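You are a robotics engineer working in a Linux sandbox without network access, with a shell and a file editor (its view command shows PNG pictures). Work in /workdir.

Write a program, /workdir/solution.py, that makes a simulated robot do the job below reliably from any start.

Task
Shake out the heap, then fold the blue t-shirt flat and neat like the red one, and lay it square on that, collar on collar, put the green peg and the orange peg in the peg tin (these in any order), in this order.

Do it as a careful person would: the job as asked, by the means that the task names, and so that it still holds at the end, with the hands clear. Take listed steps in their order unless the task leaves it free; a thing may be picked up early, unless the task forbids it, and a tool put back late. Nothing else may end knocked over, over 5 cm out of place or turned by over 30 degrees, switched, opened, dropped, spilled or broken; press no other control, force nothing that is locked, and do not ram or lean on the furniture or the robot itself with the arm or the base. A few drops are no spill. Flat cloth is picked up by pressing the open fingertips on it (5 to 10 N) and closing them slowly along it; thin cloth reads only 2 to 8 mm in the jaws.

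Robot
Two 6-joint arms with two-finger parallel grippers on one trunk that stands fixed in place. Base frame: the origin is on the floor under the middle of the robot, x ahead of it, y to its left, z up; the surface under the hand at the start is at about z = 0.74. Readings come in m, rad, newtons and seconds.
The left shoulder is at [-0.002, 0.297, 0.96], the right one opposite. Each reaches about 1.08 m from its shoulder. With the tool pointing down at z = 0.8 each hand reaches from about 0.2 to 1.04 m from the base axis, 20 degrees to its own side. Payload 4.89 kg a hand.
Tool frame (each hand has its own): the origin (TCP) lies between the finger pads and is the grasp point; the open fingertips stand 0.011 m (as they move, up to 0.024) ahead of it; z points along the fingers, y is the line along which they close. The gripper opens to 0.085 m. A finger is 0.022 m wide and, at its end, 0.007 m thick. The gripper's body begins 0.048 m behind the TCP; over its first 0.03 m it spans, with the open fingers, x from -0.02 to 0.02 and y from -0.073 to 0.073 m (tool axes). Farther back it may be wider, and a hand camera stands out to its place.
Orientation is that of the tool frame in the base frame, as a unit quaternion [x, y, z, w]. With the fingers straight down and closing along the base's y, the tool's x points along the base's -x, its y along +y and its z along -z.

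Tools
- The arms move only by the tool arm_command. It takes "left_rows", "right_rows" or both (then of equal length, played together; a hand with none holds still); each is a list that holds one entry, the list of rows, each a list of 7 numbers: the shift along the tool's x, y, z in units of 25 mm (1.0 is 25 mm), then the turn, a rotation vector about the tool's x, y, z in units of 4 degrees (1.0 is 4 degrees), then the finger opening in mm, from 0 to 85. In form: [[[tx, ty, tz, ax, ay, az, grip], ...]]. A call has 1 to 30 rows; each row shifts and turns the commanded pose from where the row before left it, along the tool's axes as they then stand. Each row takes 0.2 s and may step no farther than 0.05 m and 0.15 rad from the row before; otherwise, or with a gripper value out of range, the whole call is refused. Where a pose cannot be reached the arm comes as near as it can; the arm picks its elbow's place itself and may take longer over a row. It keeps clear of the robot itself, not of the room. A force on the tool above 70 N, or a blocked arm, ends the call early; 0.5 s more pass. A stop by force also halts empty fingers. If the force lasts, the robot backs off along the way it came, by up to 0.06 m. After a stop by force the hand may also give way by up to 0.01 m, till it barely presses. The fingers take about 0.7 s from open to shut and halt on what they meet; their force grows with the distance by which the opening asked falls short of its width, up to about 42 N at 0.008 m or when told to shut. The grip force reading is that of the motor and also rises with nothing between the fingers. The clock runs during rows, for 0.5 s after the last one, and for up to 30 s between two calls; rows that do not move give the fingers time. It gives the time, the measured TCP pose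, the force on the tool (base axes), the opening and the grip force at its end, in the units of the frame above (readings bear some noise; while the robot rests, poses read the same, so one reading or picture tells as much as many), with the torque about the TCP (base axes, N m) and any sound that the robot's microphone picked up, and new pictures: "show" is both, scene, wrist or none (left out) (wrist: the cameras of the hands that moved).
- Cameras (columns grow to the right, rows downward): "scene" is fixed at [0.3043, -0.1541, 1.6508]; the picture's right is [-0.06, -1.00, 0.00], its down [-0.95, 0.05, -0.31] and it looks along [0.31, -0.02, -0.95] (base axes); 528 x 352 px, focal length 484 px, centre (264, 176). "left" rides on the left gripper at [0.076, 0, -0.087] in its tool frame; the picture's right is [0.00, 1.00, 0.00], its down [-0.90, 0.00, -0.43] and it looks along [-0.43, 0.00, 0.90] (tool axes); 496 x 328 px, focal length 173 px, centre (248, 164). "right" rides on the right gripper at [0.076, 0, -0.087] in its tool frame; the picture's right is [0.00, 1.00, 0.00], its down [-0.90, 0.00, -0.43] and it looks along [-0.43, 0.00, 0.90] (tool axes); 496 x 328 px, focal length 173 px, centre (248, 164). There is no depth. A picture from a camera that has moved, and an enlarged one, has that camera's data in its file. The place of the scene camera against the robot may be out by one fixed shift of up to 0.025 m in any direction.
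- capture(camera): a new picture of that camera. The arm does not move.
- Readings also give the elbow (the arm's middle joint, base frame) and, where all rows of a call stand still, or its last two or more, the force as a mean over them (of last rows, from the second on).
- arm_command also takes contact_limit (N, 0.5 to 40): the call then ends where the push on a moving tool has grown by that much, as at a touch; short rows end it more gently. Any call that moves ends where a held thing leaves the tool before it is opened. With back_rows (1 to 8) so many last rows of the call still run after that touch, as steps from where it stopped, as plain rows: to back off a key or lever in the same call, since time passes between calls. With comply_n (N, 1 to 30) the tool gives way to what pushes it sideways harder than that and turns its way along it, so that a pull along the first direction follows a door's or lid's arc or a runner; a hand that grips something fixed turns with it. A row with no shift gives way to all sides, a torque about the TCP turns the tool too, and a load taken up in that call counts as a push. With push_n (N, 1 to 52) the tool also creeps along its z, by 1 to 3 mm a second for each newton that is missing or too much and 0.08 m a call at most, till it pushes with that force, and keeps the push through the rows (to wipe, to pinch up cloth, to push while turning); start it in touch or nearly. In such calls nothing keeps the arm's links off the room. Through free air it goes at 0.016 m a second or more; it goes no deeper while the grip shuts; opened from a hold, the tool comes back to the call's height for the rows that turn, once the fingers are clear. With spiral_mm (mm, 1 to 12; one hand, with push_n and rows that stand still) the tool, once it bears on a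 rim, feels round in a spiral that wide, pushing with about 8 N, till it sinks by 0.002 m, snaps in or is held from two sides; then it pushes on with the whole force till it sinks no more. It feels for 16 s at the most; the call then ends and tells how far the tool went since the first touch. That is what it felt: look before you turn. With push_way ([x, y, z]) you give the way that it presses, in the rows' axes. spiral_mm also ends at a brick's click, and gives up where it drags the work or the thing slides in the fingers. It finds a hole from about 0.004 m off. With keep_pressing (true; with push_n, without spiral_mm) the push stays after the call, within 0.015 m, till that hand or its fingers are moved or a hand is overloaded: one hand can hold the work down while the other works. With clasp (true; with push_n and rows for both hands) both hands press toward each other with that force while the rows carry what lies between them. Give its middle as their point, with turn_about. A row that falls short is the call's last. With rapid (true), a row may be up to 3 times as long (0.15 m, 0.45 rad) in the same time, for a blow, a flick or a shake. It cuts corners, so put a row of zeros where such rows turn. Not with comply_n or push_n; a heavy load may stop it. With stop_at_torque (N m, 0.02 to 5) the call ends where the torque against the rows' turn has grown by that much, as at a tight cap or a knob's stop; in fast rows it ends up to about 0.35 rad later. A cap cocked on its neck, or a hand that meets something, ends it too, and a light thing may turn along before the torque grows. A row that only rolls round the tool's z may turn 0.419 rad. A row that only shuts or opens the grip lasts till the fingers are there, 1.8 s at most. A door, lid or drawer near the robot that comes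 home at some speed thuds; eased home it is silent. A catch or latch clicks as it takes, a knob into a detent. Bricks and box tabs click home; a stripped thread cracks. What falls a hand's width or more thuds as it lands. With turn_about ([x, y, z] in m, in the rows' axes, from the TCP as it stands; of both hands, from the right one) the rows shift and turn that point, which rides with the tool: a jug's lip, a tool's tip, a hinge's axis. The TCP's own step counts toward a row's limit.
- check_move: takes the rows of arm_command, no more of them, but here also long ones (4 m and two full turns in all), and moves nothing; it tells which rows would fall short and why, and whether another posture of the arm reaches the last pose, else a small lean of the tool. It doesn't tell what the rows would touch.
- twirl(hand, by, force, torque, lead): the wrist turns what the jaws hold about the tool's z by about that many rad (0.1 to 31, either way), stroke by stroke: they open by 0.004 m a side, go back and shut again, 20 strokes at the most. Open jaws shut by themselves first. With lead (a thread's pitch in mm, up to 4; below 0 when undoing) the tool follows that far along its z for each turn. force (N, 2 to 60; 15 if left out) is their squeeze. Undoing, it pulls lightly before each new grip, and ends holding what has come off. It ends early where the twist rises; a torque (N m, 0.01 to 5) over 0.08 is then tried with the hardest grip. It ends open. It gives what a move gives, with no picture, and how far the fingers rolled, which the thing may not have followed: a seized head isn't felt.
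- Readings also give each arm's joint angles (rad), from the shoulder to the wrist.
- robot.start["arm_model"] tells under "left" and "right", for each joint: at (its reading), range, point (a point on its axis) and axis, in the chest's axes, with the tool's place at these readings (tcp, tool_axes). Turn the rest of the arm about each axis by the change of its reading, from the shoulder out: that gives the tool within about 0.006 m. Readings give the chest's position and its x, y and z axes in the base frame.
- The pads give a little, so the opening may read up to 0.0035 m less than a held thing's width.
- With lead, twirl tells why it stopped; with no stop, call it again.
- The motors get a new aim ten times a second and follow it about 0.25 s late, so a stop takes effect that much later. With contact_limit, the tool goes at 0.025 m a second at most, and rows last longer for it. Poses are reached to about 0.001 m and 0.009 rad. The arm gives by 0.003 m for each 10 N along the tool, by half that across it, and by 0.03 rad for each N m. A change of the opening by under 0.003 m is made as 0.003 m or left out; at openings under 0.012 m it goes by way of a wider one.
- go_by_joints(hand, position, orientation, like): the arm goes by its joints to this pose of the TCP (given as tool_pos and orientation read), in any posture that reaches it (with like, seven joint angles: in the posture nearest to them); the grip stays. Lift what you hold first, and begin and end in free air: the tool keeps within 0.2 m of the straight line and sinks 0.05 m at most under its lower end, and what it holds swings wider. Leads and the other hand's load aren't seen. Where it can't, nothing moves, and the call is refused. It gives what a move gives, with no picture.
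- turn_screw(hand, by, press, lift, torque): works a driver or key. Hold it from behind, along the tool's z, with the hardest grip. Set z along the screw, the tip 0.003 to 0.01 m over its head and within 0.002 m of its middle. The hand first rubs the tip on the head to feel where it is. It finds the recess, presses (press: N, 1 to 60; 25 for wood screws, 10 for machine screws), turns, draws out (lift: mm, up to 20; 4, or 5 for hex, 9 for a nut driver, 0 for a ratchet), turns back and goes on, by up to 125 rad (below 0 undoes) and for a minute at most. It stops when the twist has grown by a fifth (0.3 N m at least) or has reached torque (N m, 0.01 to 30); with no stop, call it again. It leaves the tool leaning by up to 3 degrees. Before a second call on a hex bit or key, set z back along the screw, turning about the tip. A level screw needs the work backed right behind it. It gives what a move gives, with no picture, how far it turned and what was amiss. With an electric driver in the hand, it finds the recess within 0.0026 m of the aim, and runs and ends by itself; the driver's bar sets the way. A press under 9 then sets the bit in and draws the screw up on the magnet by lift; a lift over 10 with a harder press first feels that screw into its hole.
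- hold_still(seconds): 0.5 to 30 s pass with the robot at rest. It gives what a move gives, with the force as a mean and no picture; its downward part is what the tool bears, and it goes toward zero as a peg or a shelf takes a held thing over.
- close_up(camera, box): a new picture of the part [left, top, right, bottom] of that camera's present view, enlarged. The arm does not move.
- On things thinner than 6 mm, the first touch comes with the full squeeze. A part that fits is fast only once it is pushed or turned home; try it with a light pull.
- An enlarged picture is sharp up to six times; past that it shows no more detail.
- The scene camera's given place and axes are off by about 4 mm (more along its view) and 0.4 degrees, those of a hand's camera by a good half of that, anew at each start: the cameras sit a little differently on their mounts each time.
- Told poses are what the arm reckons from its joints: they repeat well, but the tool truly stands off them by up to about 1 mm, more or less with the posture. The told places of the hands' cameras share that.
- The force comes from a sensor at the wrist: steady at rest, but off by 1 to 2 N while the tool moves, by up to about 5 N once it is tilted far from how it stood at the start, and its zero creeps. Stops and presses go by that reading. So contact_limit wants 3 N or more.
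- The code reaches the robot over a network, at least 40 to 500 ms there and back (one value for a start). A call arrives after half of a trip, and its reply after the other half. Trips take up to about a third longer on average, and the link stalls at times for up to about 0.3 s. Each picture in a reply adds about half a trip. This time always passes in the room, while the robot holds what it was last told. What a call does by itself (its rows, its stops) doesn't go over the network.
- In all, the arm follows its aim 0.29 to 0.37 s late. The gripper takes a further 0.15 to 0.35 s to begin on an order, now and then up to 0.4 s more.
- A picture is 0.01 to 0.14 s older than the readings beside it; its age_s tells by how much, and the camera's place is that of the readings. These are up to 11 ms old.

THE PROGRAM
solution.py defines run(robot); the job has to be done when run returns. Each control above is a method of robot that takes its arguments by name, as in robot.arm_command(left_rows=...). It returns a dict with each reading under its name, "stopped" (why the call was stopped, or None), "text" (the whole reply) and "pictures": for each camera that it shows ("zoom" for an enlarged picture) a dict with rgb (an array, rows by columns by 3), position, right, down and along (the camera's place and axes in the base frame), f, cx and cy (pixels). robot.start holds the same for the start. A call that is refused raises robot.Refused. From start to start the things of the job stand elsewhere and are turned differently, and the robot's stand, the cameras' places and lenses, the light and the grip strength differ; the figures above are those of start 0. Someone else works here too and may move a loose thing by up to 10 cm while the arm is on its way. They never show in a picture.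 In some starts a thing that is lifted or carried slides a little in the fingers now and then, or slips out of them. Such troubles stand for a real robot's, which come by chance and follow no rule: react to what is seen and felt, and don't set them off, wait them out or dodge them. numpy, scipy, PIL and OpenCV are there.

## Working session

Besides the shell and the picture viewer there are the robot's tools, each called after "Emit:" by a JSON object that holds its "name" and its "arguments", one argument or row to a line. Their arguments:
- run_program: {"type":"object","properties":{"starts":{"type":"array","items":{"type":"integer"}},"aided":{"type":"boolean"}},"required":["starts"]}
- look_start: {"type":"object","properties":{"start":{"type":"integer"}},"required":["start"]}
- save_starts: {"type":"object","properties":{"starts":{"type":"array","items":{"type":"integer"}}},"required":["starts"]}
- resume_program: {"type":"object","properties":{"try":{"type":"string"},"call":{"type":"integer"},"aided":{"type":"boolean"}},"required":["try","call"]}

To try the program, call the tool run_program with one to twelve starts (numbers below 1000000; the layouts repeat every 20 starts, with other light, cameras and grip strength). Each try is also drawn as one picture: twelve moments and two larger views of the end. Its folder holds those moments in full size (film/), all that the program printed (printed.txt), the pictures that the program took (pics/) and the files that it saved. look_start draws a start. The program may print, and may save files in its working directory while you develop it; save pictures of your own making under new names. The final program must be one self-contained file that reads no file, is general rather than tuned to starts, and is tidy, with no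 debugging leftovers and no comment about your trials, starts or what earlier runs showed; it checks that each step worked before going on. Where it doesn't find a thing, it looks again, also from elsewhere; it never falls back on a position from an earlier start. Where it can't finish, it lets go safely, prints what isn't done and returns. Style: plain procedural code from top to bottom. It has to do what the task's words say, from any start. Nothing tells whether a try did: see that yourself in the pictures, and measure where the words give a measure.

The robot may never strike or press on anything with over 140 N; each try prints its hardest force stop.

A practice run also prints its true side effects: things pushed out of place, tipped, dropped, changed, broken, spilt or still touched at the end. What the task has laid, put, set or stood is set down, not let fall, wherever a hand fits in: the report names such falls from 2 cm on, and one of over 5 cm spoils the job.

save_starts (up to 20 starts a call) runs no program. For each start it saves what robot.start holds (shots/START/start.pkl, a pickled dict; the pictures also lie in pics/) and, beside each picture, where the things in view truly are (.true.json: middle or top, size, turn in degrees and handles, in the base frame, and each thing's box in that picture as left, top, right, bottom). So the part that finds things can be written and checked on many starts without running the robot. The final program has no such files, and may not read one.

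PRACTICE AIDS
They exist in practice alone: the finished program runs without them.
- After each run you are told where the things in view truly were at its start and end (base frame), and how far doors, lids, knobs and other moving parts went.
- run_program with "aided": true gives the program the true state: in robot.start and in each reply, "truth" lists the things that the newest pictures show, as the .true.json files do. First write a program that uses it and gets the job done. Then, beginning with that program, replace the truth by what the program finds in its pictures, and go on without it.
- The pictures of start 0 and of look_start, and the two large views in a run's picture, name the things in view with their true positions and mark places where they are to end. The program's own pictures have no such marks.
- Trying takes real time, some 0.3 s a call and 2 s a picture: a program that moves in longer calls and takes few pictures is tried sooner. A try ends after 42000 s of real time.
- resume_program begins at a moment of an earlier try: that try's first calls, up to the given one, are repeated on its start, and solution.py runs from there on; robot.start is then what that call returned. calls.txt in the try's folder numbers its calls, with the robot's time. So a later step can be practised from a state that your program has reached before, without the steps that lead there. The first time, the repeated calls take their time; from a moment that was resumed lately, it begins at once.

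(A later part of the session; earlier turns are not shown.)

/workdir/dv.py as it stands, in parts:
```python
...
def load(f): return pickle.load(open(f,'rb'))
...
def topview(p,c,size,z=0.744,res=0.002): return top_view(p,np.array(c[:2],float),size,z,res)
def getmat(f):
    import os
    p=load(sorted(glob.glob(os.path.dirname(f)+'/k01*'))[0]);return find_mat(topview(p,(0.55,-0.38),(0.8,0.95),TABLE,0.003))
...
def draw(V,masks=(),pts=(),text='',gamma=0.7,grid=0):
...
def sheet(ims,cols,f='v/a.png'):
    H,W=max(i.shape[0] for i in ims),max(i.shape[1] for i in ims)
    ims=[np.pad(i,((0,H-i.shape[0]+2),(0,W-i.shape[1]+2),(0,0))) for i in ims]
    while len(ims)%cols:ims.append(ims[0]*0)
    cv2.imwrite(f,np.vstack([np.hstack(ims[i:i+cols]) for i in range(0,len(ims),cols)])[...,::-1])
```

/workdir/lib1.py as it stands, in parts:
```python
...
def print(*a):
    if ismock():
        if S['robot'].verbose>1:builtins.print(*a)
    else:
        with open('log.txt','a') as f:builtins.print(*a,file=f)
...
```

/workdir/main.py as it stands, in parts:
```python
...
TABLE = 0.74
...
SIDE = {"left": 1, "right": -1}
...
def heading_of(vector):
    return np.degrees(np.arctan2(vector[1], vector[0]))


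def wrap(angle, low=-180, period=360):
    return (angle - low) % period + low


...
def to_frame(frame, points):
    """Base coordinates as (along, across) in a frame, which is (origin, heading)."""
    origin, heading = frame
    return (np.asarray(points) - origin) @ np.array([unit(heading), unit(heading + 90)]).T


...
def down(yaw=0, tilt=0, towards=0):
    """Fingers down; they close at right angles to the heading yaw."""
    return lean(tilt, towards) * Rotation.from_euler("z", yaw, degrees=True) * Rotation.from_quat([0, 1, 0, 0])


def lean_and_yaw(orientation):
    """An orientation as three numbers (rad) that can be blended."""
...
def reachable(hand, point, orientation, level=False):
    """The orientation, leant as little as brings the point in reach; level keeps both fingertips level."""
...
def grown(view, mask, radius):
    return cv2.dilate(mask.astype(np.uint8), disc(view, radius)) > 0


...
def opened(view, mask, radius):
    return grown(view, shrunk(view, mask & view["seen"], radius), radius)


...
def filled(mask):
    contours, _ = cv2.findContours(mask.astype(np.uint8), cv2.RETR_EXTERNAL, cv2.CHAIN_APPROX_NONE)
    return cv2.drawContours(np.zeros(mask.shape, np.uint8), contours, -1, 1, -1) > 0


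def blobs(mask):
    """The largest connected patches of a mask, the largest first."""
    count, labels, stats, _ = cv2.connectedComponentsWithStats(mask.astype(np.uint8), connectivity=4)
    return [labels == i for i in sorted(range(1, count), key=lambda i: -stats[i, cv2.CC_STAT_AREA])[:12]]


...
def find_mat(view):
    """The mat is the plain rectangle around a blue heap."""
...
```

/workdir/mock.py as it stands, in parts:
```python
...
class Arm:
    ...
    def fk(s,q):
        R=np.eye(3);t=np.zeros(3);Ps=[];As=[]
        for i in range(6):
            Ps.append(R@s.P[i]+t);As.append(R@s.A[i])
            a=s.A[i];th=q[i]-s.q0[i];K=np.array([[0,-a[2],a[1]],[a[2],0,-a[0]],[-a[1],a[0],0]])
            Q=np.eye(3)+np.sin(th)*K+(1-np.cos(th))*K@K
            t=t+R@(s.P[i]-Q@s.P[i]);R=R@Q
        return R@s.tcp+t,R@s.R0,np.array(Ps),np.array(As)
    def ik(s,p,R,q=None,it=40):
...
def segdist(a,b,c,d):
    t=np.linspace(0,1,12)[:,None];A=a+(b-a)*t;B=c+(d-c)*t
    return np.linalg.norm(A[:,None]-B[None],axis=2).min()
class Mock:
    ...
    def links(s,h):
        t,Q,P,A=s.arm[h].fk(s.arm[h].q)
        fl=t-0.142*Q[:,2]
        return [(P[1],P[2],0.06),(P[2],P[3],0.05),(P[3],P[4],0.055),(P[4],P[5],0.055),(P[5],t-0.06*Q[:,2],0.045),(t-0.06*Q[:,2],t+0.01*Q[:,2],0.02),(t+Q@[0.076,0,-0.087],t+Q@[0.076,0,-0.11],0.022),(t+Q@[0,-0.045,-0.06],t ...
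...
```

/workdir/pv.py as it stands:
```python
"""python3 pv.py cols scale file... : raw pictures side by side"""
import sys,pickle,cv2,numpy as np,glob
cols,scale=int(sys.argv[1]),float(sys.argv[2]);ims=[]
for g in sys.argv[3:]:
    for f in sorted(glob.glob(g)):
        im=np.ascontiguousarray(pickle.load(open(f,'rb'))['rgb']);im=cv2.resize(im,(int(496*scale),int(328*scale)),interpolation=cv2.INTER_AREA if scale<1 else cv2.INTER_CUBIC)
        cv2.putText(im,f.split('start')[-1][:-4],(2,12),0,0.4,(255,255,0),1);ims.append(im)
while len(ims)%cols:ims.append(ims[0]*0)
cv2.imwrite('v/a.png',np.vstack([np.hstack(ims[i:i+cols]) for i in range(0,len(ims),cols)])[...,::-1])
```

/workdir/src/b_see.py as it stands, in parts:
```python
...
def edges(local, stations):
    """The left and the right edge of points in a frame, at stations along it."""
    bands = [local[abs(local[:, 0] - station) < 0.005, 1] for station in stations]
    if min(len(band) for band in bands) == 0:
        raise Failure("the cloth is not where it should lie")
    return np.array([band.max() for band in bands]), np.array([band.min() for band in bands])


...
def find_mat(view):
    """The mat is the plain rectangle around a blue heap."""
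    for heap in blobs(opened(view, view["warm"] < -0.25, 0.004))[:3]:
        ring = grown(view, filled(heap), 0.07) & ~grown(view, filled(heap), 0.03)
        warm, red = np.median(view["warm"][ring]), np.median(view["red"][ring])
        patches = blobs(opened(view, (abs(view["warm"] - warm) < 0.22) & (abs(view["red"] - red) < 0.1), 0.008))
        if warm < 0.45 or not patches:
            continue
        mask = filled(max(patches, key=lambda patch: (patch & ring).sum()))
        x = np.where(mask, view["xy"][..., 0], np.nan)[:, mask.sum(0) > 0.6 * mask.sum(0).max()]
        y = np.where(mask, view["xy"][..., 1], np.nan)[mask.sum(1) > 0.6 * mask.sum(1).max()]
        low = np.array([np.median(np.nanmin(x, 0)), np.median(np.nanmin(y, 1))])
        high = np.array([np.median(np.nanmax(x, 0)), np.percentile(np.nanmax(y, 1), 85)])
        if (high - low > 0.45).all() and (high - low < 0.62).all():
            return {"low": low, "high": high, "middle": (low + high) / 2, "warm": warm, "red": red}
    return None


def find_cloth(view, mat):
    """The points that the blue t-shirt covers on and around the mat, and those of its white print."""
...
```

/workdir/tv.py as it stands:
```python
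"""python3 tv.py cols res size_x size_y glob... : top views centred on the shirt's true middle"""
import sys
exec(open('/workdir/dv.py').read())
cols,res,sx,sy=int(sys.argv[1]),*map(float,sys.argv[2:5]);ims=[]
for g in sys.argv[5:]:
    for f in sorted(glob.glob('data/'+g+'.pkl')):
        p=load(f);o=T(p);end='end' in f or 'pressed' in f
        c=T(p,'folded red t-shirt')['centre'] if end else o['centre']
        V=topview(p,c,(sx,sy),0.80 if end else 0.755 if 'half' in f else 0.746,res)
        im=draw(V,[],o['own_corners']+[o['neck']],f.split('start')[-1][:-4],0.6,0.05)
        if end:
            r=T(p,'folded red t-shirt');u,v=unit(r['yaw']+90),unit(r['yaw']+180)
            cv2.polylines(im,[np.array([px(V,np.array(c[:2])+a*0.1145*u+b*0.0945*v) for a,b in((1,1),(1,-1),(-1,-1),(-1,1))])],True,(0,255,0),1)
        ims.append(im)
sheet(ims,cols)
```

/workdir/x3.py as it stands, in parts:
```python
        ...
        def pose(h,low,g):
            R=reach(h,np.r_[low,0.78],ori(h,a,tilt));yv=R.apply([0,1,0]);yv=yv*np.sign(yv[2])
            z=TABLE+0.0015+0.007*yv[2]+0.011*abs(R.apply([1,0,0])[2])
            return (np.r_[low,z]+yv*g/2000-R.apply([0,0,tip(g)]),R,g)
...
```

View /workdir/v/a.png

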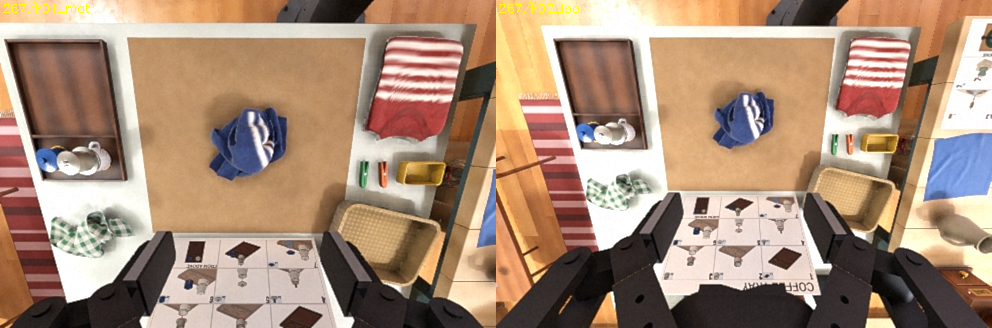

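```bash
cd /workdir && cat > t.py <<'E'
exec(open('/workdir/dv.py').read())
for f in sorted(glob.glob('data/010*/k01*')):
    p=load(f);view=topview(p,(0.52,-0.37),(0.8,0.92),TABLE,0.003)
    heap=blobs(opened(view, view["warm"] < -0.25, 0.004))[0]
    ring = grown(view, filled(heap), 0.07) & ~grown(view, filled(heap), 0.03)
    warm, red = np.median(view["warm"][ring]), np.median(view["red"][ring])
    m=(abs(view["warm"] - warm) < 0.22) & (abs(view["red"] - red) < 0.1)
    M=find_mat(view)
    print(f[9:17],round(warm,2),round(red,2),np.median(view['warm'][heap]).round(2),M and (M['low'],M['high']-M['low']))
    if '267' in f: sheet([draw(view,[opened(view,m,0.008),ring])],1)
E
python3 t.py
```

```text
start261 0.85 0.37 -0.43 (array([ 0.238, -0.601]), array([0.495, 0.555]))
start262 0.78 0.34 -0.62 (array([ 0.292, -0.697]), array([0.489, 0.546]))
start263 0.72 0.3 -0.56 (array([ 0.241, -0.601]), array([0.495, 0.559]))
start264 0.76 0.33 -0.54 (array([ 0.346, -0.649]), array([0.489, 0.549]))
start267 0.58 0.25 -0.61 None
start270 0.71 0.28 -0.51 (array([ 0.244, -0.553]), array([0.489, 0.549]))
start271 0.8 0.34 -0.48 (array([ 0.25 , -0.601]), array([0.489, 0.552]))
start273 0.81 0.34 -0.41 (array([ 0.244, -0.7  ]), array([0.495, 0.555]))
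start274 0.72 0.3 -0.5 (array([ 0.289, -0.706]), array([0.498, 0.558]))
start275 0.75 0.33 -0.51 (array([ 0.244, -0.652]), array([0.495, 0.558]))
start276 0.76 0.32 -0.53 (array([ 0.241, -0.649]), array([0.495, 0.552]))
start277 0.79 0.33 -0.5 (array([ 0.346, -0.751]), array([0.489, 0.549]))
```

View /workdir/v/a.png

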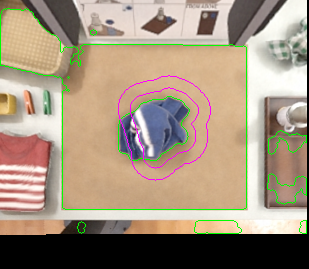

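```bash
cd /workdir && python3 tv.py 6 0.0028 0.52 0.6 '010*/k05_lay1' '010*/k04_lay1'
```

```text
(no output)
```

View /workdir/v/a.png

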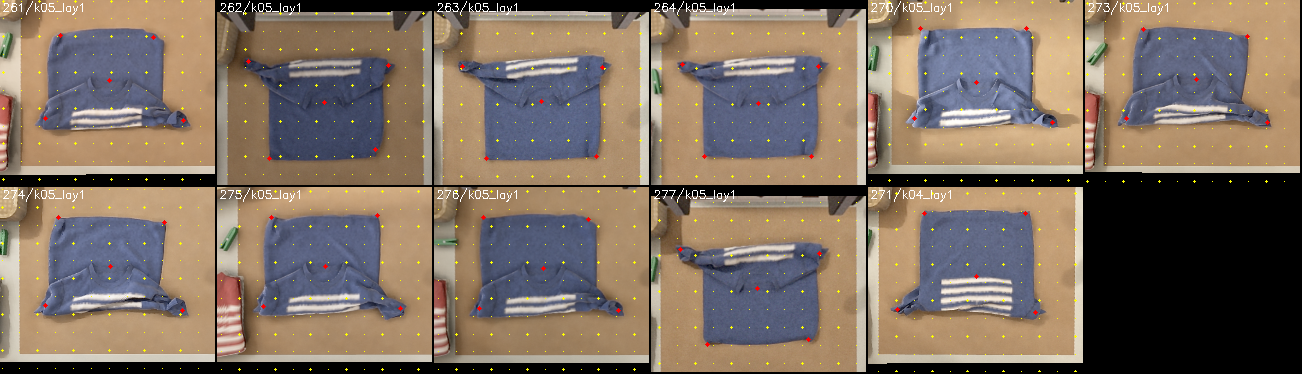

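```bash
cd /workdir && sed -i 's/np.percentile(np.nanmax(y, 1), 85)/np.percentile(np.nanmax(y, 1), 70)/' src/b_see.py && python3 tv.py 7 0.003 0.54 0.6 '010*26[234]/k0[67]_hem' '010*277/k06_hem' '010*271/k05_hem' '010*27[03456]/k06_hem'; cat > t.py <<'E'
exec(open('/workdir/dv.py').read())
for f in ['data/010_start261/k05_lay1.pkl']+sorted(glob.glob('data/010*26[234]/k06_hem.pkl')+glob.glob('data/010*277/k06_hem.pkl')):
    M=getmat(f);p=load(f);V=topview(p,M['middle'],(0.54,0.62));points,white=find_cloth(V,M)
    heading=0 if 'lay1' in f else 90
    for _ in range(2):
        local = to_frame((np.zeros(2), heading), points)
        near = local[:, 0] > local[:, 0].max() - 0.11
        corners = [points[near][np.argmax(local[near] @ [1, side])] for side in (1, -1)]
        heading = heading_of(corners[0] - corners[1]) - 90
    frame = ((corners[0] + corners[1]) / 2, wrap(heading, -135))
    local = to_frame(frame, points)
    left, right = edges(local, np.arange(-0.1, -0.025, 0.015))
    rim, _ = edges(local[:, ::-1], np.arange(-0.1, 0.101, 0.02))
    print(f[9:],frame,np.linalg.norm(corners[0] - corners[1]).round(3),local[:,0].max().round(3),(to_frame(frame, white)[:, 0] > -0.09).sum(),left,right,rim.min().round(3))
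E
python3 t.py
```

```text
start261/k05_lay1.pkl (array([ 0.596, -0.294]), np.float64(-2.9737310824801)) 0.308 0.033 13 [0.169 0.17  0.171 0.17  0.168 0.167] [-0.156 -0.157 -0.156 -0.155 -0.154 -0.154] 0.017
start262/k06_hem.pkl (array([ 0.515, -0.208]), np.float64(87.31022967684956)) 0.298 0.006 0 [0.163 0.163 0.162 0.162 0.161 0.158] [-0.18  -0.181 -0.179 -0.172 -0.151 -0.148] -0.003
start263/k06_hem.pkl (array([ 0.488, -0.118]), np.float64(88.12825503471126)) 0.306 0.008 5 [0.16  0.16  0.161 0.161 0.162 0.16 ] [-0.184 -0.188 -0.191 -0.191 -0.191 -0.158] 0.004
start264/k06_hem.pkl (array([ 0.52 , -0.175]), np.float64(89.2559407971113)) 0.308 0.006 5 [0.145 0.151 0.155 0.155 0.158 0.158] [-0.195 -0.197 -0.197 -0.195 -0.189 -0.158] -0.001
start277/k06_hem.pkl (array([ 0.522, -0.267]), np.float64(89.2559407971113)) 0.308 0.008 18 [0.161 0.163 0.161 0.161 0.162 0.164] [-0.189 -0.191 -0.191 -0.189 -0.157 -0.156] -0.001
```

View /workdir/v/a.png

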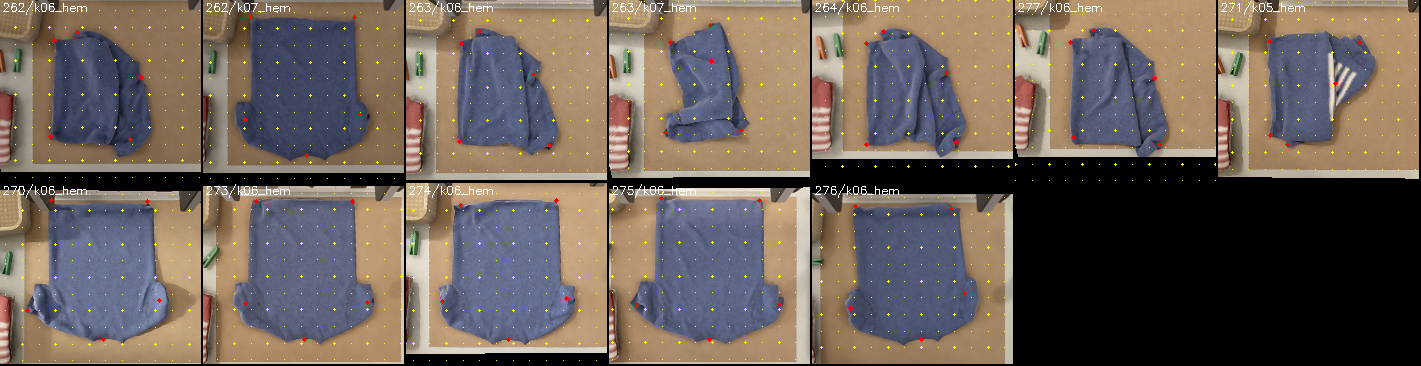

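```bash
cd /workdir && python3 tv.py 7 0.0026 0.5 0.52 '010*262/k0[789]*' '010*262/k1[0-2]*' '010*262/k14*' '010*270/k0[6-9]*' '010*270/k10*' '010*270/k12*' '010*270/k14*' '010*273/k0[6-9]*' '010*273/k1[01]*' '010*273/k13*' '010*274/k0[6-9]*' '010*274/k1[01]*' '010*274/k13*' '010*275/k0[6-9]*' '010*275/k10*' '010*275/k12*' '010*275/k12*' '010*276/k0[6-9]*' '010*276/k1[012]*'
```

```text
(no output)
```

View /workdir/v/a.png

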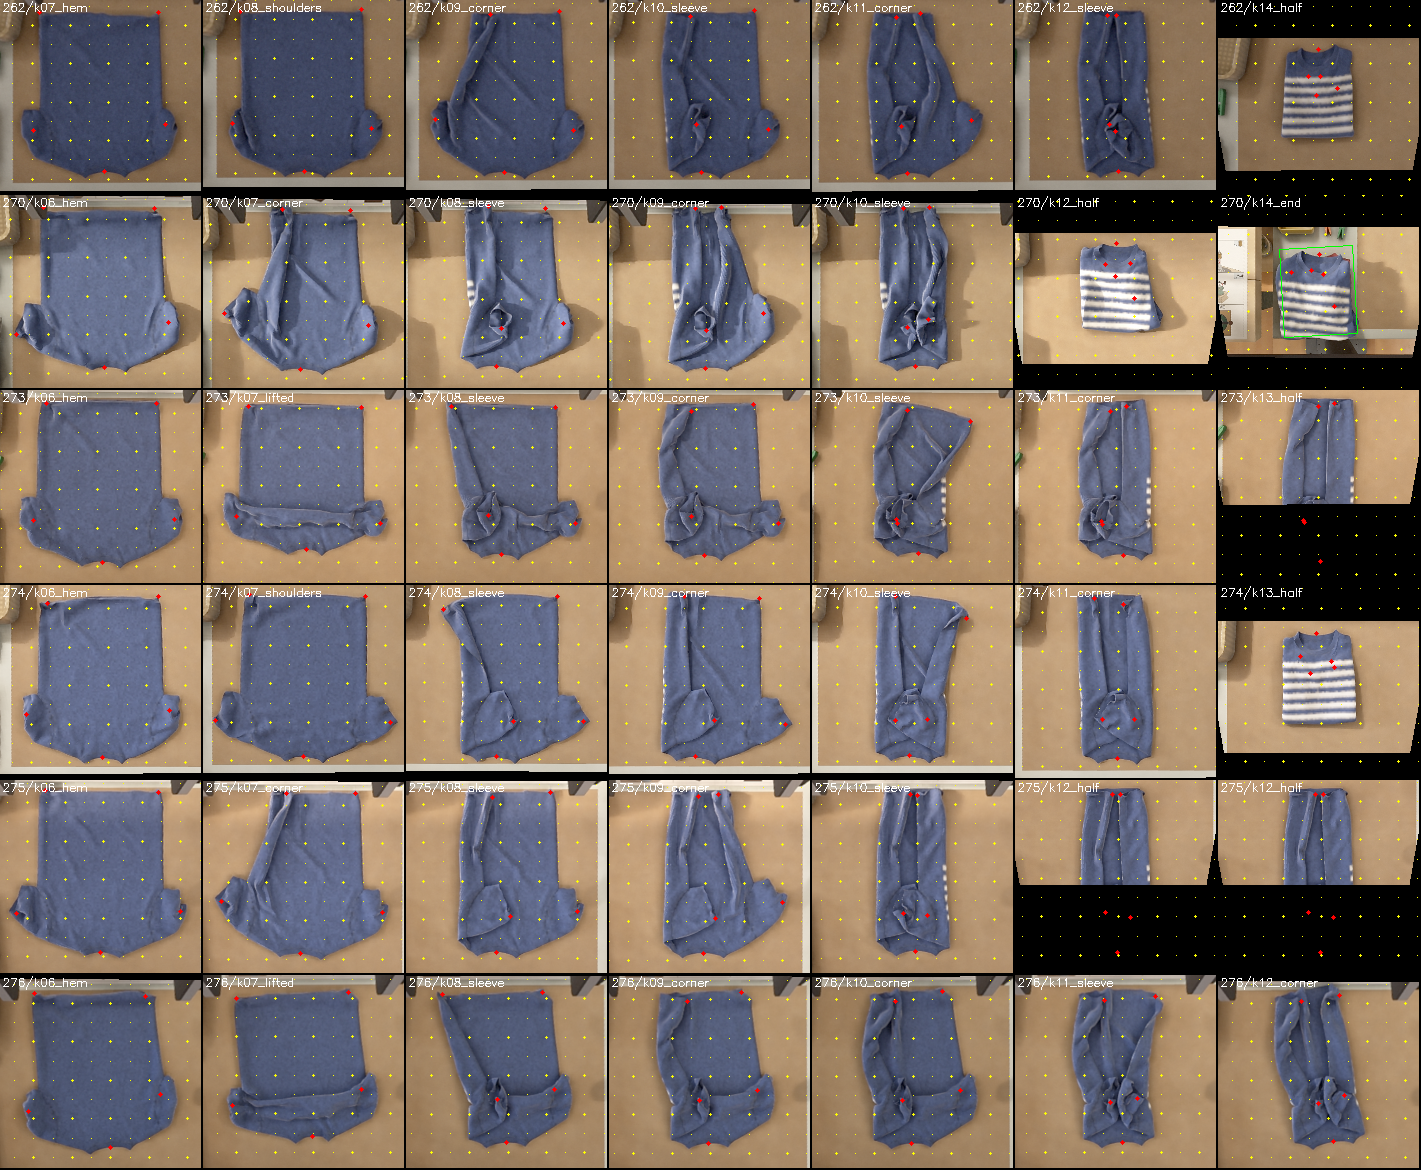

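```bash
cd /workdir && for s in 273 275 276 274 270 262; do echo == $s; grep -E 'fold_in_half|scoop|stack|measure|room|SHORT|seen (half|end|oend)|find_pile' data/010_start$s/log.txt | sed 's/np.float64//g;s/array//g' | sed -E 's/([0-9]\.[0-9]{3})[0-9]+/\1/g' | cut -c1-190 | tail -n +2; done
```

```text
== 273
    seen half top 0.85 open 0.19
55 fold_in_half/pinch t=178.6 l:[ 0.349 -0.341  0.753] F[1 0 1] o=38.0 r:[ 0.334 -0.472  0.75 ] F[0 0 0] o=36.3  
56 fold_in_half/pinch t=189.6 l:[ 0.349 -0.345  0.746] F[-1  0  7] o=4.3 r:[ 0.334 -0.472  0.745] F[ 1 -1  7] o=4.0  
57 fold_in_half t=191.5 l:[ 0.278 -0.344  0.782] F[ 1 -1  2] o=2.3 r:[ 0.263 -0.471  0.782] F[1 0 1] o=2.0  
58 fold_in_half/turn_over t=192.8 l:[ 0.282 -0.345  0.805] F[ 1 -1  2] o=2.3 r:[ 0.268 -0.471  0.808] F[0 0 1] o=2.0  
    SHORT left 0.385
    SHORT right 0.399
59 fold_in_half/release t=195.4 l:[ 0.284 -0.345  0.805] F[ 3 -2 -2] o=29.7 r:[ 0.271 -0.472  0.822] F[0 0 1] o=30.0  
    SHORT left 0.072
    SHORT right 0.057
     find_pile -> {'frame': (([ 0.356, -0.052]), (-0.613)), 'length': (0.215), 'width': (0.171), 'right': (-0.141)}
    seen half top 0.779 open 0.52
     measure_bundle -> {'frame': (([ 0.384, -0.394]), (-2.136)), 'width': (0.183), 'length': (0.276), 'excess': (0.004)}
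64 stack/scoop t=209.3 l:[ 0.404 -0.34   0.756] F[-1  0  6] o=60.1 r:[ 0.4   -0.451  0.744] F[-2 -1  4] o=60.7  
65 stack/scoop t=219.3 l:[ 0.41  -0.339  0.753] F[0 0 2] o=3.3 r:[ 0.406 -0.452  0.747] F[ 0 -1  0] o=5.9  
     room_at -> ({'left': 22, 'right': 8}, 22)
66 stack t=222.0 l:[ 0.536 -0.344  1.078] F[ 0 -1  1] o=3.3 r:[ 0.532 -0.457  1.078] F[ 0 -1 -1] o=5.9  
67 stack t=227.5 l:[0.246 0.004 0.796] F[0 1 5] o=3.3 r:[ 0.244 -0.108  0.796] F[ 0  0 -1] o=5.3  
68 stack t=230.2 l:[0.222 0.005 0.875] F[0 0 2] o=50.8 r:[ 0.22  -0.107  0.877] F[-2 -1 -2] o=50.5  
    seen end top 0.827 open 0.31
== 275
    seen half top 0.85 open 0.19
49 fold_in_half/pinch t=157.3 l:[ 0.342 -0.312  0.752] F[0 0 2] o=36.0 r:[ 0.337 -0.462  0.749] F[0 0 0] o=36.0  
50 fold_in_half/pinch t=166.2 l:[ 0.342 -0.315  0.748] F[1 1 7] o=5.3 r:[ 0.338 -0.462  0.744] F[1 0 7] o=2.3  
51 fold_in_half t=168.0 l:[ 0.258 -0.315  0.783] F[1 1 1] o=2.0 r:[ 0.247 -0.461  0.782] F[0 1 0] o=2.0  
52 fold_in_half/turn_over t=169.1 l:[ 0.26  -0.315  0.798] F[0 0 1] o=2.0 r:[ 0.252 -0.461  0.806] F[0 0 0] o=2.0  
    SHORT left 0.405
    SHORT right 0.414
53 fold_in_half/release t=171.6 l:[ 0.262 -0.315  0.797] F[ 2  1 -1] o=30.0 r:[ 0.255 -0.462  0.82 ] F[-1  1  0] o=30.0  
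    SHORT left 0.072
    SHORT right 0.057
     find_pile -> {'frame': (([ 0.36 , -0.034]), (8.664)), 'length': (0.217), 'width': (0.173), 'right': (-0.128)}
    seen half top 0.771 open 0.51
     measure_bundle -> {'frame': (([ 0.384, -0.39 ]), (-0.306)), 'width': (0.174), 'length': (0.249), 'excess': (0.003)}
58 stack/scoop t=185.7 l:[ 0.404 -0.336  0.755] F[1 0 5] o=60.4 r:[ 0.401 -0.444  0.743] F[1 0 6] o=60.4  
59 stack/scoop t=190.8 l:[ 0.409 -0.334  0.752] F[2 0 1] o=0.0 r:[ 0.409 -0.447  0.748] F[0 0 0] o=6.9  
    stack(measure_bundle(frame, points), pile)
  File "solution.py", line 980, in stack
    _stack(bundle, pile)
  File "solution.py", line 766, in stack
== 276
    seen half top 0.85 open 0.19
61 fold_in_half/pinch t=218.3 l:[ 0.348 -0.326  0.751] F[0 0 1] o=37.5 r:[ 0.368 -0.474  0.75 ] F[ 1  0 -1] o=36.3  
62 fold_in_half/pinch t=229.1 l:[ 0.349 -0.328  0.747] F[2 0 8] o=3.3 r:[ 0.369 -0.473  0.744] F[2 1 8] o=5.1  
63 fold_in_half t=230.9 l:[ 0.297 -0.338  0.766] F[0 0 0] o=2.7 r:[ 0.317 -0.483  0.765] F[1 0 0] o=2.4  stopped in row 5 (left hand): the arm was blocked (arm near the other arm); the comma
    frame = fold_in_half(mat, frame, points)
  File "solution.py", line 720, in fold_in_half
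<run_path>.Failure: a move was stopped: stopped in row 5 (left hand): the arm was blocked (arm near the other arm); the commanded pose is now the measured one
== 274
    seen half top 0.85 open 0.19
57 fold_in_half/pinch t=190.9 l:[ 0.339 -0.323  0.752] F[-1  0  0] o=36.0 r:[ 0.336 -0.462  0.751] F[0 0 1] o=36.0  
58 fold_in_half/pinch t=195.7 l:[ 0.34  -0.327  0.747] F[-1  1  8] o=2.4 r:[ 0.336 -0.461  0.744] F[2 0 8] o=3.6  
59 fold_in_half t=197.6 l:[ 0.283 -0.328  0.784] F[-1 -1  0] o=2.4 r:[ 0.28  -0.463  0.783] F[1 1 0] o=3.2  
60 fold_in_half/turn_over t=201.5 l:[ 0.703 -0.311  0.76 ] F[-1 -1  0] o=2.4 r:[ 0.708 -0.453  0.76 ] F[1 1 0] o=3.2  
61 fold_in_half/release t=204.7 l:[ 0.718 -0.31   0.83 ] F[-1  0  0] o=30.4 r:[ 0.722 -0.454  0.829] F[0 0 0] o=30.4  
     find_pile -> {'frame': (([ 0.411, -0.011]), (2.142)), 'length': (0.215), 'width': (0.174), 'right': (-0.099)}
    seen half top 0.779 open 0.29
     measure_bundle -> {'frame': (([ 0.499, -0.394]), (1.096)), 'width': (0.186), 'length': (0.243), 'excess': (0.002)}
66 stack/scoop t=220.7 l:[ 0.516 -0.342  0.756] F[-1  1  1] o=60.3 r:[ 0.519 -0.45   0.752] F[0 1 1] o=60.3  
67 stack/scoop t=234.1 l:[ 0.522 -0.337  0.755] F[-2  0  2] o=6.9 r:[ 0.524 -0.45   0.753] F[0 1 2] o=7.1  
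     room_at -> ({'left': 22, 'right': 8}, 22)
68 stack t=237.5 l:[ 0.648 -0.336  1.045] F[-1  0  0] o=6.9 r:[ 0.649 -0.446  1.045] F[0 0 0] o=6.9  
69 stack t=243.1 l:[0.308 0.044 0.798] F[ 0 -1  2] o=6.9 r:[ 0.309 -0.072  0.798] F[2 2 1] o=6.9  
70 stack t=245.9 l:[0.283 0.043 0.878] F[-1  1  0] o=50.4 r:[ 0.285 -0.072  0.878] F[1 1 0] o=49.6  
    seen end top 0.817 open 0.31
== 270
    seen half top 0.85 open 0.19
49 fold_in_half/pinch t=160.6 l:[ 0.354 -0.176  0.751] F[ 0 -1  1] o=35.9 r:[ 0.351 -0.316  0.749] F[0 1 1] o=35.9  
50 fold_in_half/pinch t=165.9 l:[ 0.355 -0.179  0.747] F[ 2 -1  9] o=3.0 r:[ 0.351 -0.315  0.744] F[ 1  0 10] o=3.3  
51 fold_in_half t=168.1 l:[ 0.253 -0.178  0.784] F[ 1 -1  0] o=3.0 r:[ 0.249 -0.316  0.783] F[0 2 0] o=3.0  
52 fold_in_half/turn_over t=172.2 l:[ 0.658 -0.177  0.762] F[ 1 -2  1] o=3.0 r:[ 0.659 -0.316  0.759] F[-1  2  1] o=3.0  
53 fold_in_half/release t=175.4 l:[ 0.673 -0.177  0.831] F[ 1 -1  0] o=30.0 r:[ 0.674 -0.315  0.829] F[-1  2  0] o=30.0  
     find_pile -> {'frame': (([0.348, 0.114]), (3.690)), 'length': (0.210), 'width': (0.168), 'right': (0.028)}
    seen half top 0.78 open 0.3
     measure_bundle -> {'frame': (([ 0.462, -0.271]), (4.501)), 'width': (0.185), 'length': (0.231), 'excess': (0.013)}
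58 stack/scoop t=189.9 l:[ 0.477 -0.216  0.756] F[ 2 -1  2] o=59.9 r:[ 0.484 -0.325  0.752] F[1 0 0] o=59.9  
59 stack/scoop t=203.5 l:[ 0.481 -0.213  0.755] F[ 2 -2  4] o=5.2 r:[ 0.49  -0.326  0.752] F[1 1 0] o=7.0  
     room_at -> ({'left': -5, 'right': 35}, 5)
60 stack t=206.2 l:[ 0.607 -0.205  1.033] F[ 1 -1  0] o=4.8 r:[ 0.616 -0.317  1.033] F[1 1 0] o=4.4  
61 stack t=211.8 l:[0.247 0.165 0.798] F[ 2 -3  4] o=5.2 r:[0.253 0.053 0.798] F[1 3 2] o=4.8  
62 stack t=214.7 l:[0.222 0.163 0.876] F[ 0  0 -1] o=50.3 r:[0.23  0.05  0.877] F[1 0 0] o=50.0  
    seen end top 0.821 open 0.31
== 262
    seen half top 0.85 open 0.19
65 fold_in_half/pinch t=220.6 l:[ 0.329 -0.312  0.751] F[-1  0  0] o=35.8 r:[ 0.335 -0.456  0.75 ] F[0 0 0] o=35.8  
66 fold_in_half/pinch t=229.7 l:[ 0.33  -0.315  0.747] F[-1  0  8] o=6.4 r:[ 0.337 -0.455  0.745] F[2 0 7] o=6.4  
67 fold_in_half t=231.4 l:[ 0.289 -0.317  0.784] F[-1  0  0] o=5.8 r:[ 0.296 -0.457  0.782] F[1 1 0] o=6.1  
68 fold_in_half/turn_over t=235.3 l:[ 0.702 -0.292  0.761] F[-1 -1  0] o=5.8 r:[ 0.71  -0.436  0.761] F[-1  2  1] o=6.1  
69 fold_in_half/release t=238.4 l:[ 0.716 -0.291  0.83 ] F[-1  0  0] o=29.4 r:[ 0.724 -0.435  0.83 ] F[-1  1  0] o=30.1  
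     find_pile -> {'frame': (([ 0.41 , -0.013]), (1.718)), 'length': (0.212), 'width': (0.169), 'right': (-0.100)}
    seen half top 0.779 open 0.29
     measure_bundle -> {'frame': (([ 0.508, -0.361]), (-0.450)), 'width': (0.178), 'length': (0.241), 'excess': (0.005)}
74 stack/scoop t=253.6 l:[ 0.525 -0.307  0.755] F[-1  0  0] o=60.8 r:[ 0.526 -0.416  0.751] F[1 0 1] o=60.2  
75 stack/scoop t=262.6 l:[ 0.531 -0.306  0.755] F[-1  0  2] o=8.0 r:[ 0.531 -0.417  0.753] F[0 0 1] o=6.7  
     room_at -> ({'left': 22, 'right': 8}, 22)
76 stack t=265.1 l:[ 0.657 -0.305  1.043] F[-2  0  0] o=8.0 r:[ 0.658 -0.417  1.043] F[ 0  0 -1] o=6.4  
77 stack t=270.8 l:[0.306 0.038 0.796] F[1 0 3] o=8.0 r:[ 0.309 -0.074  0.796] F[2 0 1] o=6.4  
78 stack t=273.5 l:[0.283 0.038 0.875] F[-1  0  0] o=50.6 r:[ 0.285 -0.074  0.875] F[ 0  0 -1] o=49.9  
    seen end top 0.82 open 0.29
```

```bash
cd /workdir && python3 pv.py 3 0.9 'data/010*262/k*end.pkl' 'data/010*262/k14*' 'data/010*270/k*end.pkl' 'data/010*270/k12*'  'data/010*274/k*end.pkl' 'data/010*274/k13*'
```

```text
(no output)
```

View /workdir/v/a.png

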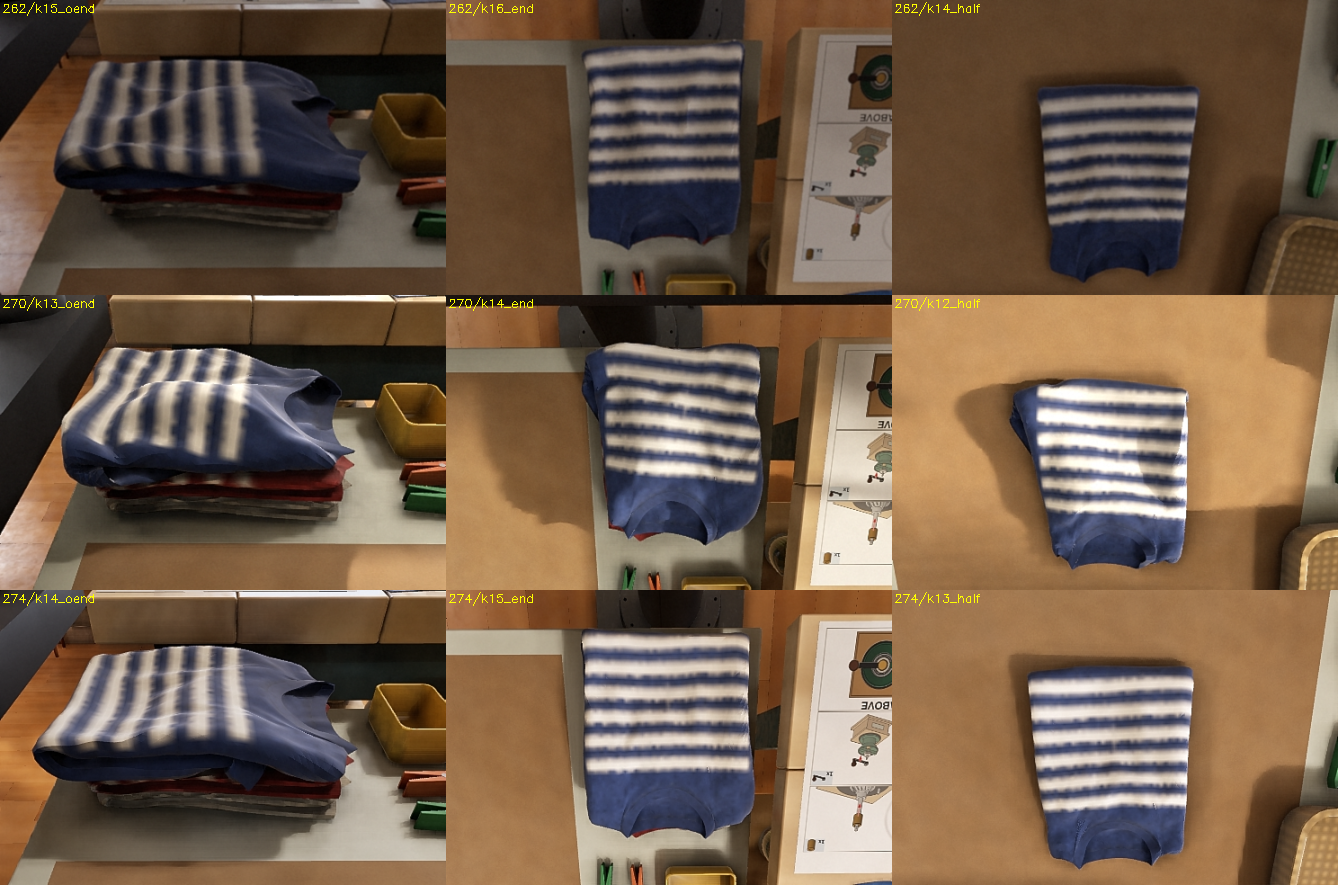

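```bash
cd /workdir && ls runs/010_start275; grep -nE '^ *(5[0-3]) ' runs/010_start275/calls.txt | cut -c1-600; echo; sed -n 50,54p runs/010_start275/calls.txt | cut -c1-400; grep -c . runs/010_start275/printed.txt; tail -5 runs/010_start275/printed.txt | cut -c1-300
```

```text
calls.txt
film
film.png
k01_mat.pkl
k02_look.pkl
k03_half.pkl
k04_scene.pkl
k05_lay1.pkl
k06_hem.pkl
k07_corner.pkl
k08_sleeve.pkl
k09_corner.pkl
k10_sleeve.pkl
k11_pile.pkl
k12_half.pkl
log.txt
pics
printed.txt
solution.py
50:50 166.2 s arm_command
51:51 168.0 s arm_command
52:52 169.1 s arm_command
53:53 171.6 s arm_command

50 166.2 s arm_command
51 168.0 s arm_command
52 169.1 s arm_command
53 171.6 s arm_command
54 176.3 s arm_command
1
crashed
```

```bash
cd /workdir && cat > t.py <<'E'
import numpy as np,mock,solution as S
from mock import *
np.set_printoptions(precision=3,suppress=True,linewidth=200)
def setpose(m,h,p,o):
    a=m.arm[h];p=np.array(p)-o.apply([0,0,0.024]);p0,o0=m.pose[h]
    from scipy.spatial.transform import Slerp
    l0,l1=S.lean_and_yaw(o0),S.lean_and_yaw(o)
    for t in np.linspace(0.1,1,10):
        l=l0+(l1-l0)*t;q,e=a.ik(p0+(p-p0)*t,Rot.from_rotvec([l[0],l[1],0])*S.down(np.degrees(l[2])));a.q=q
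    m.pose[h]=(p,o);return e
def clear(m):
    L,R=m.links('left'),m.links('right')
    return min((round(segdist(a,b,c,e)-r1-r2,3),i,j) for i,(a,b,r1) in enumerate(L) for j,(c,e,r2) in enumerate(R))
if __name__=='__main__':
  for n,hd,l,r in(('273 fail',0,[0.282,-0.345,0.805],[0.268,-0.471,0.808]),('273 ok',0,[0.278,-0.344,0.782],[0.263,-0.471,0.782]),('275 fail',0,[0.26,-0.315,0.798],[0.252,-0.461,0.806]),('276 fail',11,[0.297,-0.338,0.766],[0.317,-0.483,0.765]),('276 ok',11,[0.349,-0.328,0.747],[0.369,-0.473,0.744]),
    ('274 ok',1,[0.283,-0.328,0.784],[0.28,-0.463,0.783]),('270 ok',0,[0.253,-0.178,0.784],[0.249,-0.316,0.783]),('262 ok',3,[0.289,-0.317,0.784],[0.296,-0.457,0.782])):
    m=Mock(0);m.S=S
    for h,p,t in(('left',l,20),('right',r,4)):
        o=S.reachable(h,np.array(p),S.down(hd+90,t,hd-90*S.SIDE[h]));e=setpose(m,h,p,o)
    print(n,clear(m),m.arm['left'].q,m.arm['right'].q)
  for h in('left','right'):print(m.arm[h].fk(m.arm[h].q)[2])
E
python3 t.py; cp t.py kin.py; grep -B3 -A1 'arm near' data/010_start2{63,71}/log.txt | cut -c1-200 | grep -v -i traceback
```

```text
273 fail (np.float64(0.013), 3, 0) [1.063 0.763 1.476 2.546 1.404 2.659] [-0.797 -0.3    2.652  2.095  1.649 -2.349]
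273 ok (np.float64(0.01), 3, 0) [1.067 0.793 1.491 2.593 1.405 2.664] [-0.803 -0.198  2.692  2.22   1.659 -2.353]
275 fail (np.float64(0.006), 3, 0) [1.07  0.709 1.604 2.622 1.406 2.666] [-0.778 -0.31   2.664  2.054  1.678 -2.323]
276 fail (np.float64(0.022), 3, 0) [1.062 0.817 1.505 2.655 1.464 2.843] [-0.785 -0.081  2.721  2.538  1.559 -2.547]
276 ok (np.float64(0.045), 6, 3) [0.99  0.861 1.476 2.662 1.441 2.775] [-0.655  0.126  2.656  2.73   1.525 -2.419]
274 ok (np.float64(0.023), 3, 0) [1.051 0.765 1.542 2.615 1.405 2.665] [-0.749 -0.2    2.693  2.266  1.63  -2.323]
270 ok (np.float64(0.028), 6, 3) [0.957 0.516 2.029 2.834 1.373 2.557] [-0.053 -0.211  2.699  2.246  1.647 -1.606]
262 ok (np.float64(0.033), 3, 0) [1.04  0.749 1.575 2.636 1.413 2.688] [-0.709 -0.187  2.696  2.327  1.602 -2.324]
[[ 0.06   0.42   0.96 ]
 [-0.059  0.35   0.96 ]
 [ 0.201  0.167  1.271]
 [ 0.345 -0.08   1.003]
 [ 0.236 -0.144  1.003]
 [ 0.286 -0.26   0.94 ]]
[[ 0.06  -0.42   0.96 ]
 [ 0.15  -0.315  0.96 ]
 [ 0.005 -0.363  1.378]
 [ 0.181 -0.514  1.062]
 [ 0.263 -0.418  1.062]
 [ 0.322 -0.473  0.945]]
data/010_start263/log.txt-     front_is_up -> True
data/010_start263/log.txt-69 hang_by_hem/pinch t=245.6 l:[ 0.71  -0.139  0.749] F[0 0 0] o=35.6 r:[ 0.709 -0.415  0.746] F[0 0 1] o=36.3  
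data/010_start263/log.txt-70 hang_by_hem/pinch t=255.2 l:[ 0.71  -0.141  0.745] F[-2  1  7] o=5.9 r:[ 0.709 -0.414  0.744] F[-2  1  7] o=5.9  
data/010_start263/log.txt:71 hang_by_hem t=259.2 l:[ 0.366 -0.231  1.069] F[0 0 0] o=4.4 r:[ 0.616 -0.337  1.07 ] F[0 1 0] o=5.3  stopped in row 16 (left hand): the arm was blocked (arm near the other
--
data/010_start263/log.txt-    r = _play(paths, **k)
data/010_start263/log.txt-  File "solution.py", line 147, in play
data/010_start263/log.txt-    raise Failure(f"a move was stopped: {state['reply']['stopped']}")
data/010_start263/log.txt:<run_path>.Failure: a move was stopped: stopped in row 16 (left hand): the arm was blocked (arm near the other arm); the commanded pose is now the measured one
data/010_start263/log.txt-
--
data/010_start271/log.txt-     front_is_up -> True
data/010_start271/log.txt-80 hang_by_hem/pinch t=279.8 l:[ 0.713 -0.137  0.748] F[ 0 -1  0] o=36.3 r:[ 0.712 -0.418  0.748] F[ 0  0 -1] o=35.6  
data/010_start271/log.txt-81 hang_by_hem/pinch t=289.0 l:[ 0.712 -0.139  0.744] F[-2 -2  7] o=6.3 r:[ 0.712 -0.417  0.744] F[-1  1  8] o=6.9  
data/010_start271/log.txt:82 hang_by_hem t=292.9 l:[ 0.369 -0.231  1.065] F[0 0 0] o=4.0 r:[ 0.624 -0.33   1.066] F[ 1  0 -1] o=6.3  stopped in row 16 (left hand): the arm was blocked (arm near the ot
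--
data/010_start271/log.txt-    r = _play(paths, **k)
data/010_start271/log.txt-  File "solution.py", line 147, in play
data/010_start271/log.txt-    raise Failure(f"a move was stopped: {state['reply']['stopped']}")
data/010_start271/log.txt:<run_path>.Failure: a move was stopped: stopped in row 16 (left hand): the arm was blocked (arm near the other arm); the commanded pose is now the measured one
data/010_start271/log.txt-
```

```bash
cd /workdir && python3 tv.py 4 0.0014 0.5 0.5 '010*274/k0[678]*' '010*274/k11*' '010*262/k0[78]*' '010*262/k10*' '010*262/k12*' '010*275/k06*' '010*275/k08*' '010*275/k10*' '010*270/k10*'
```

```text
(no output)
```

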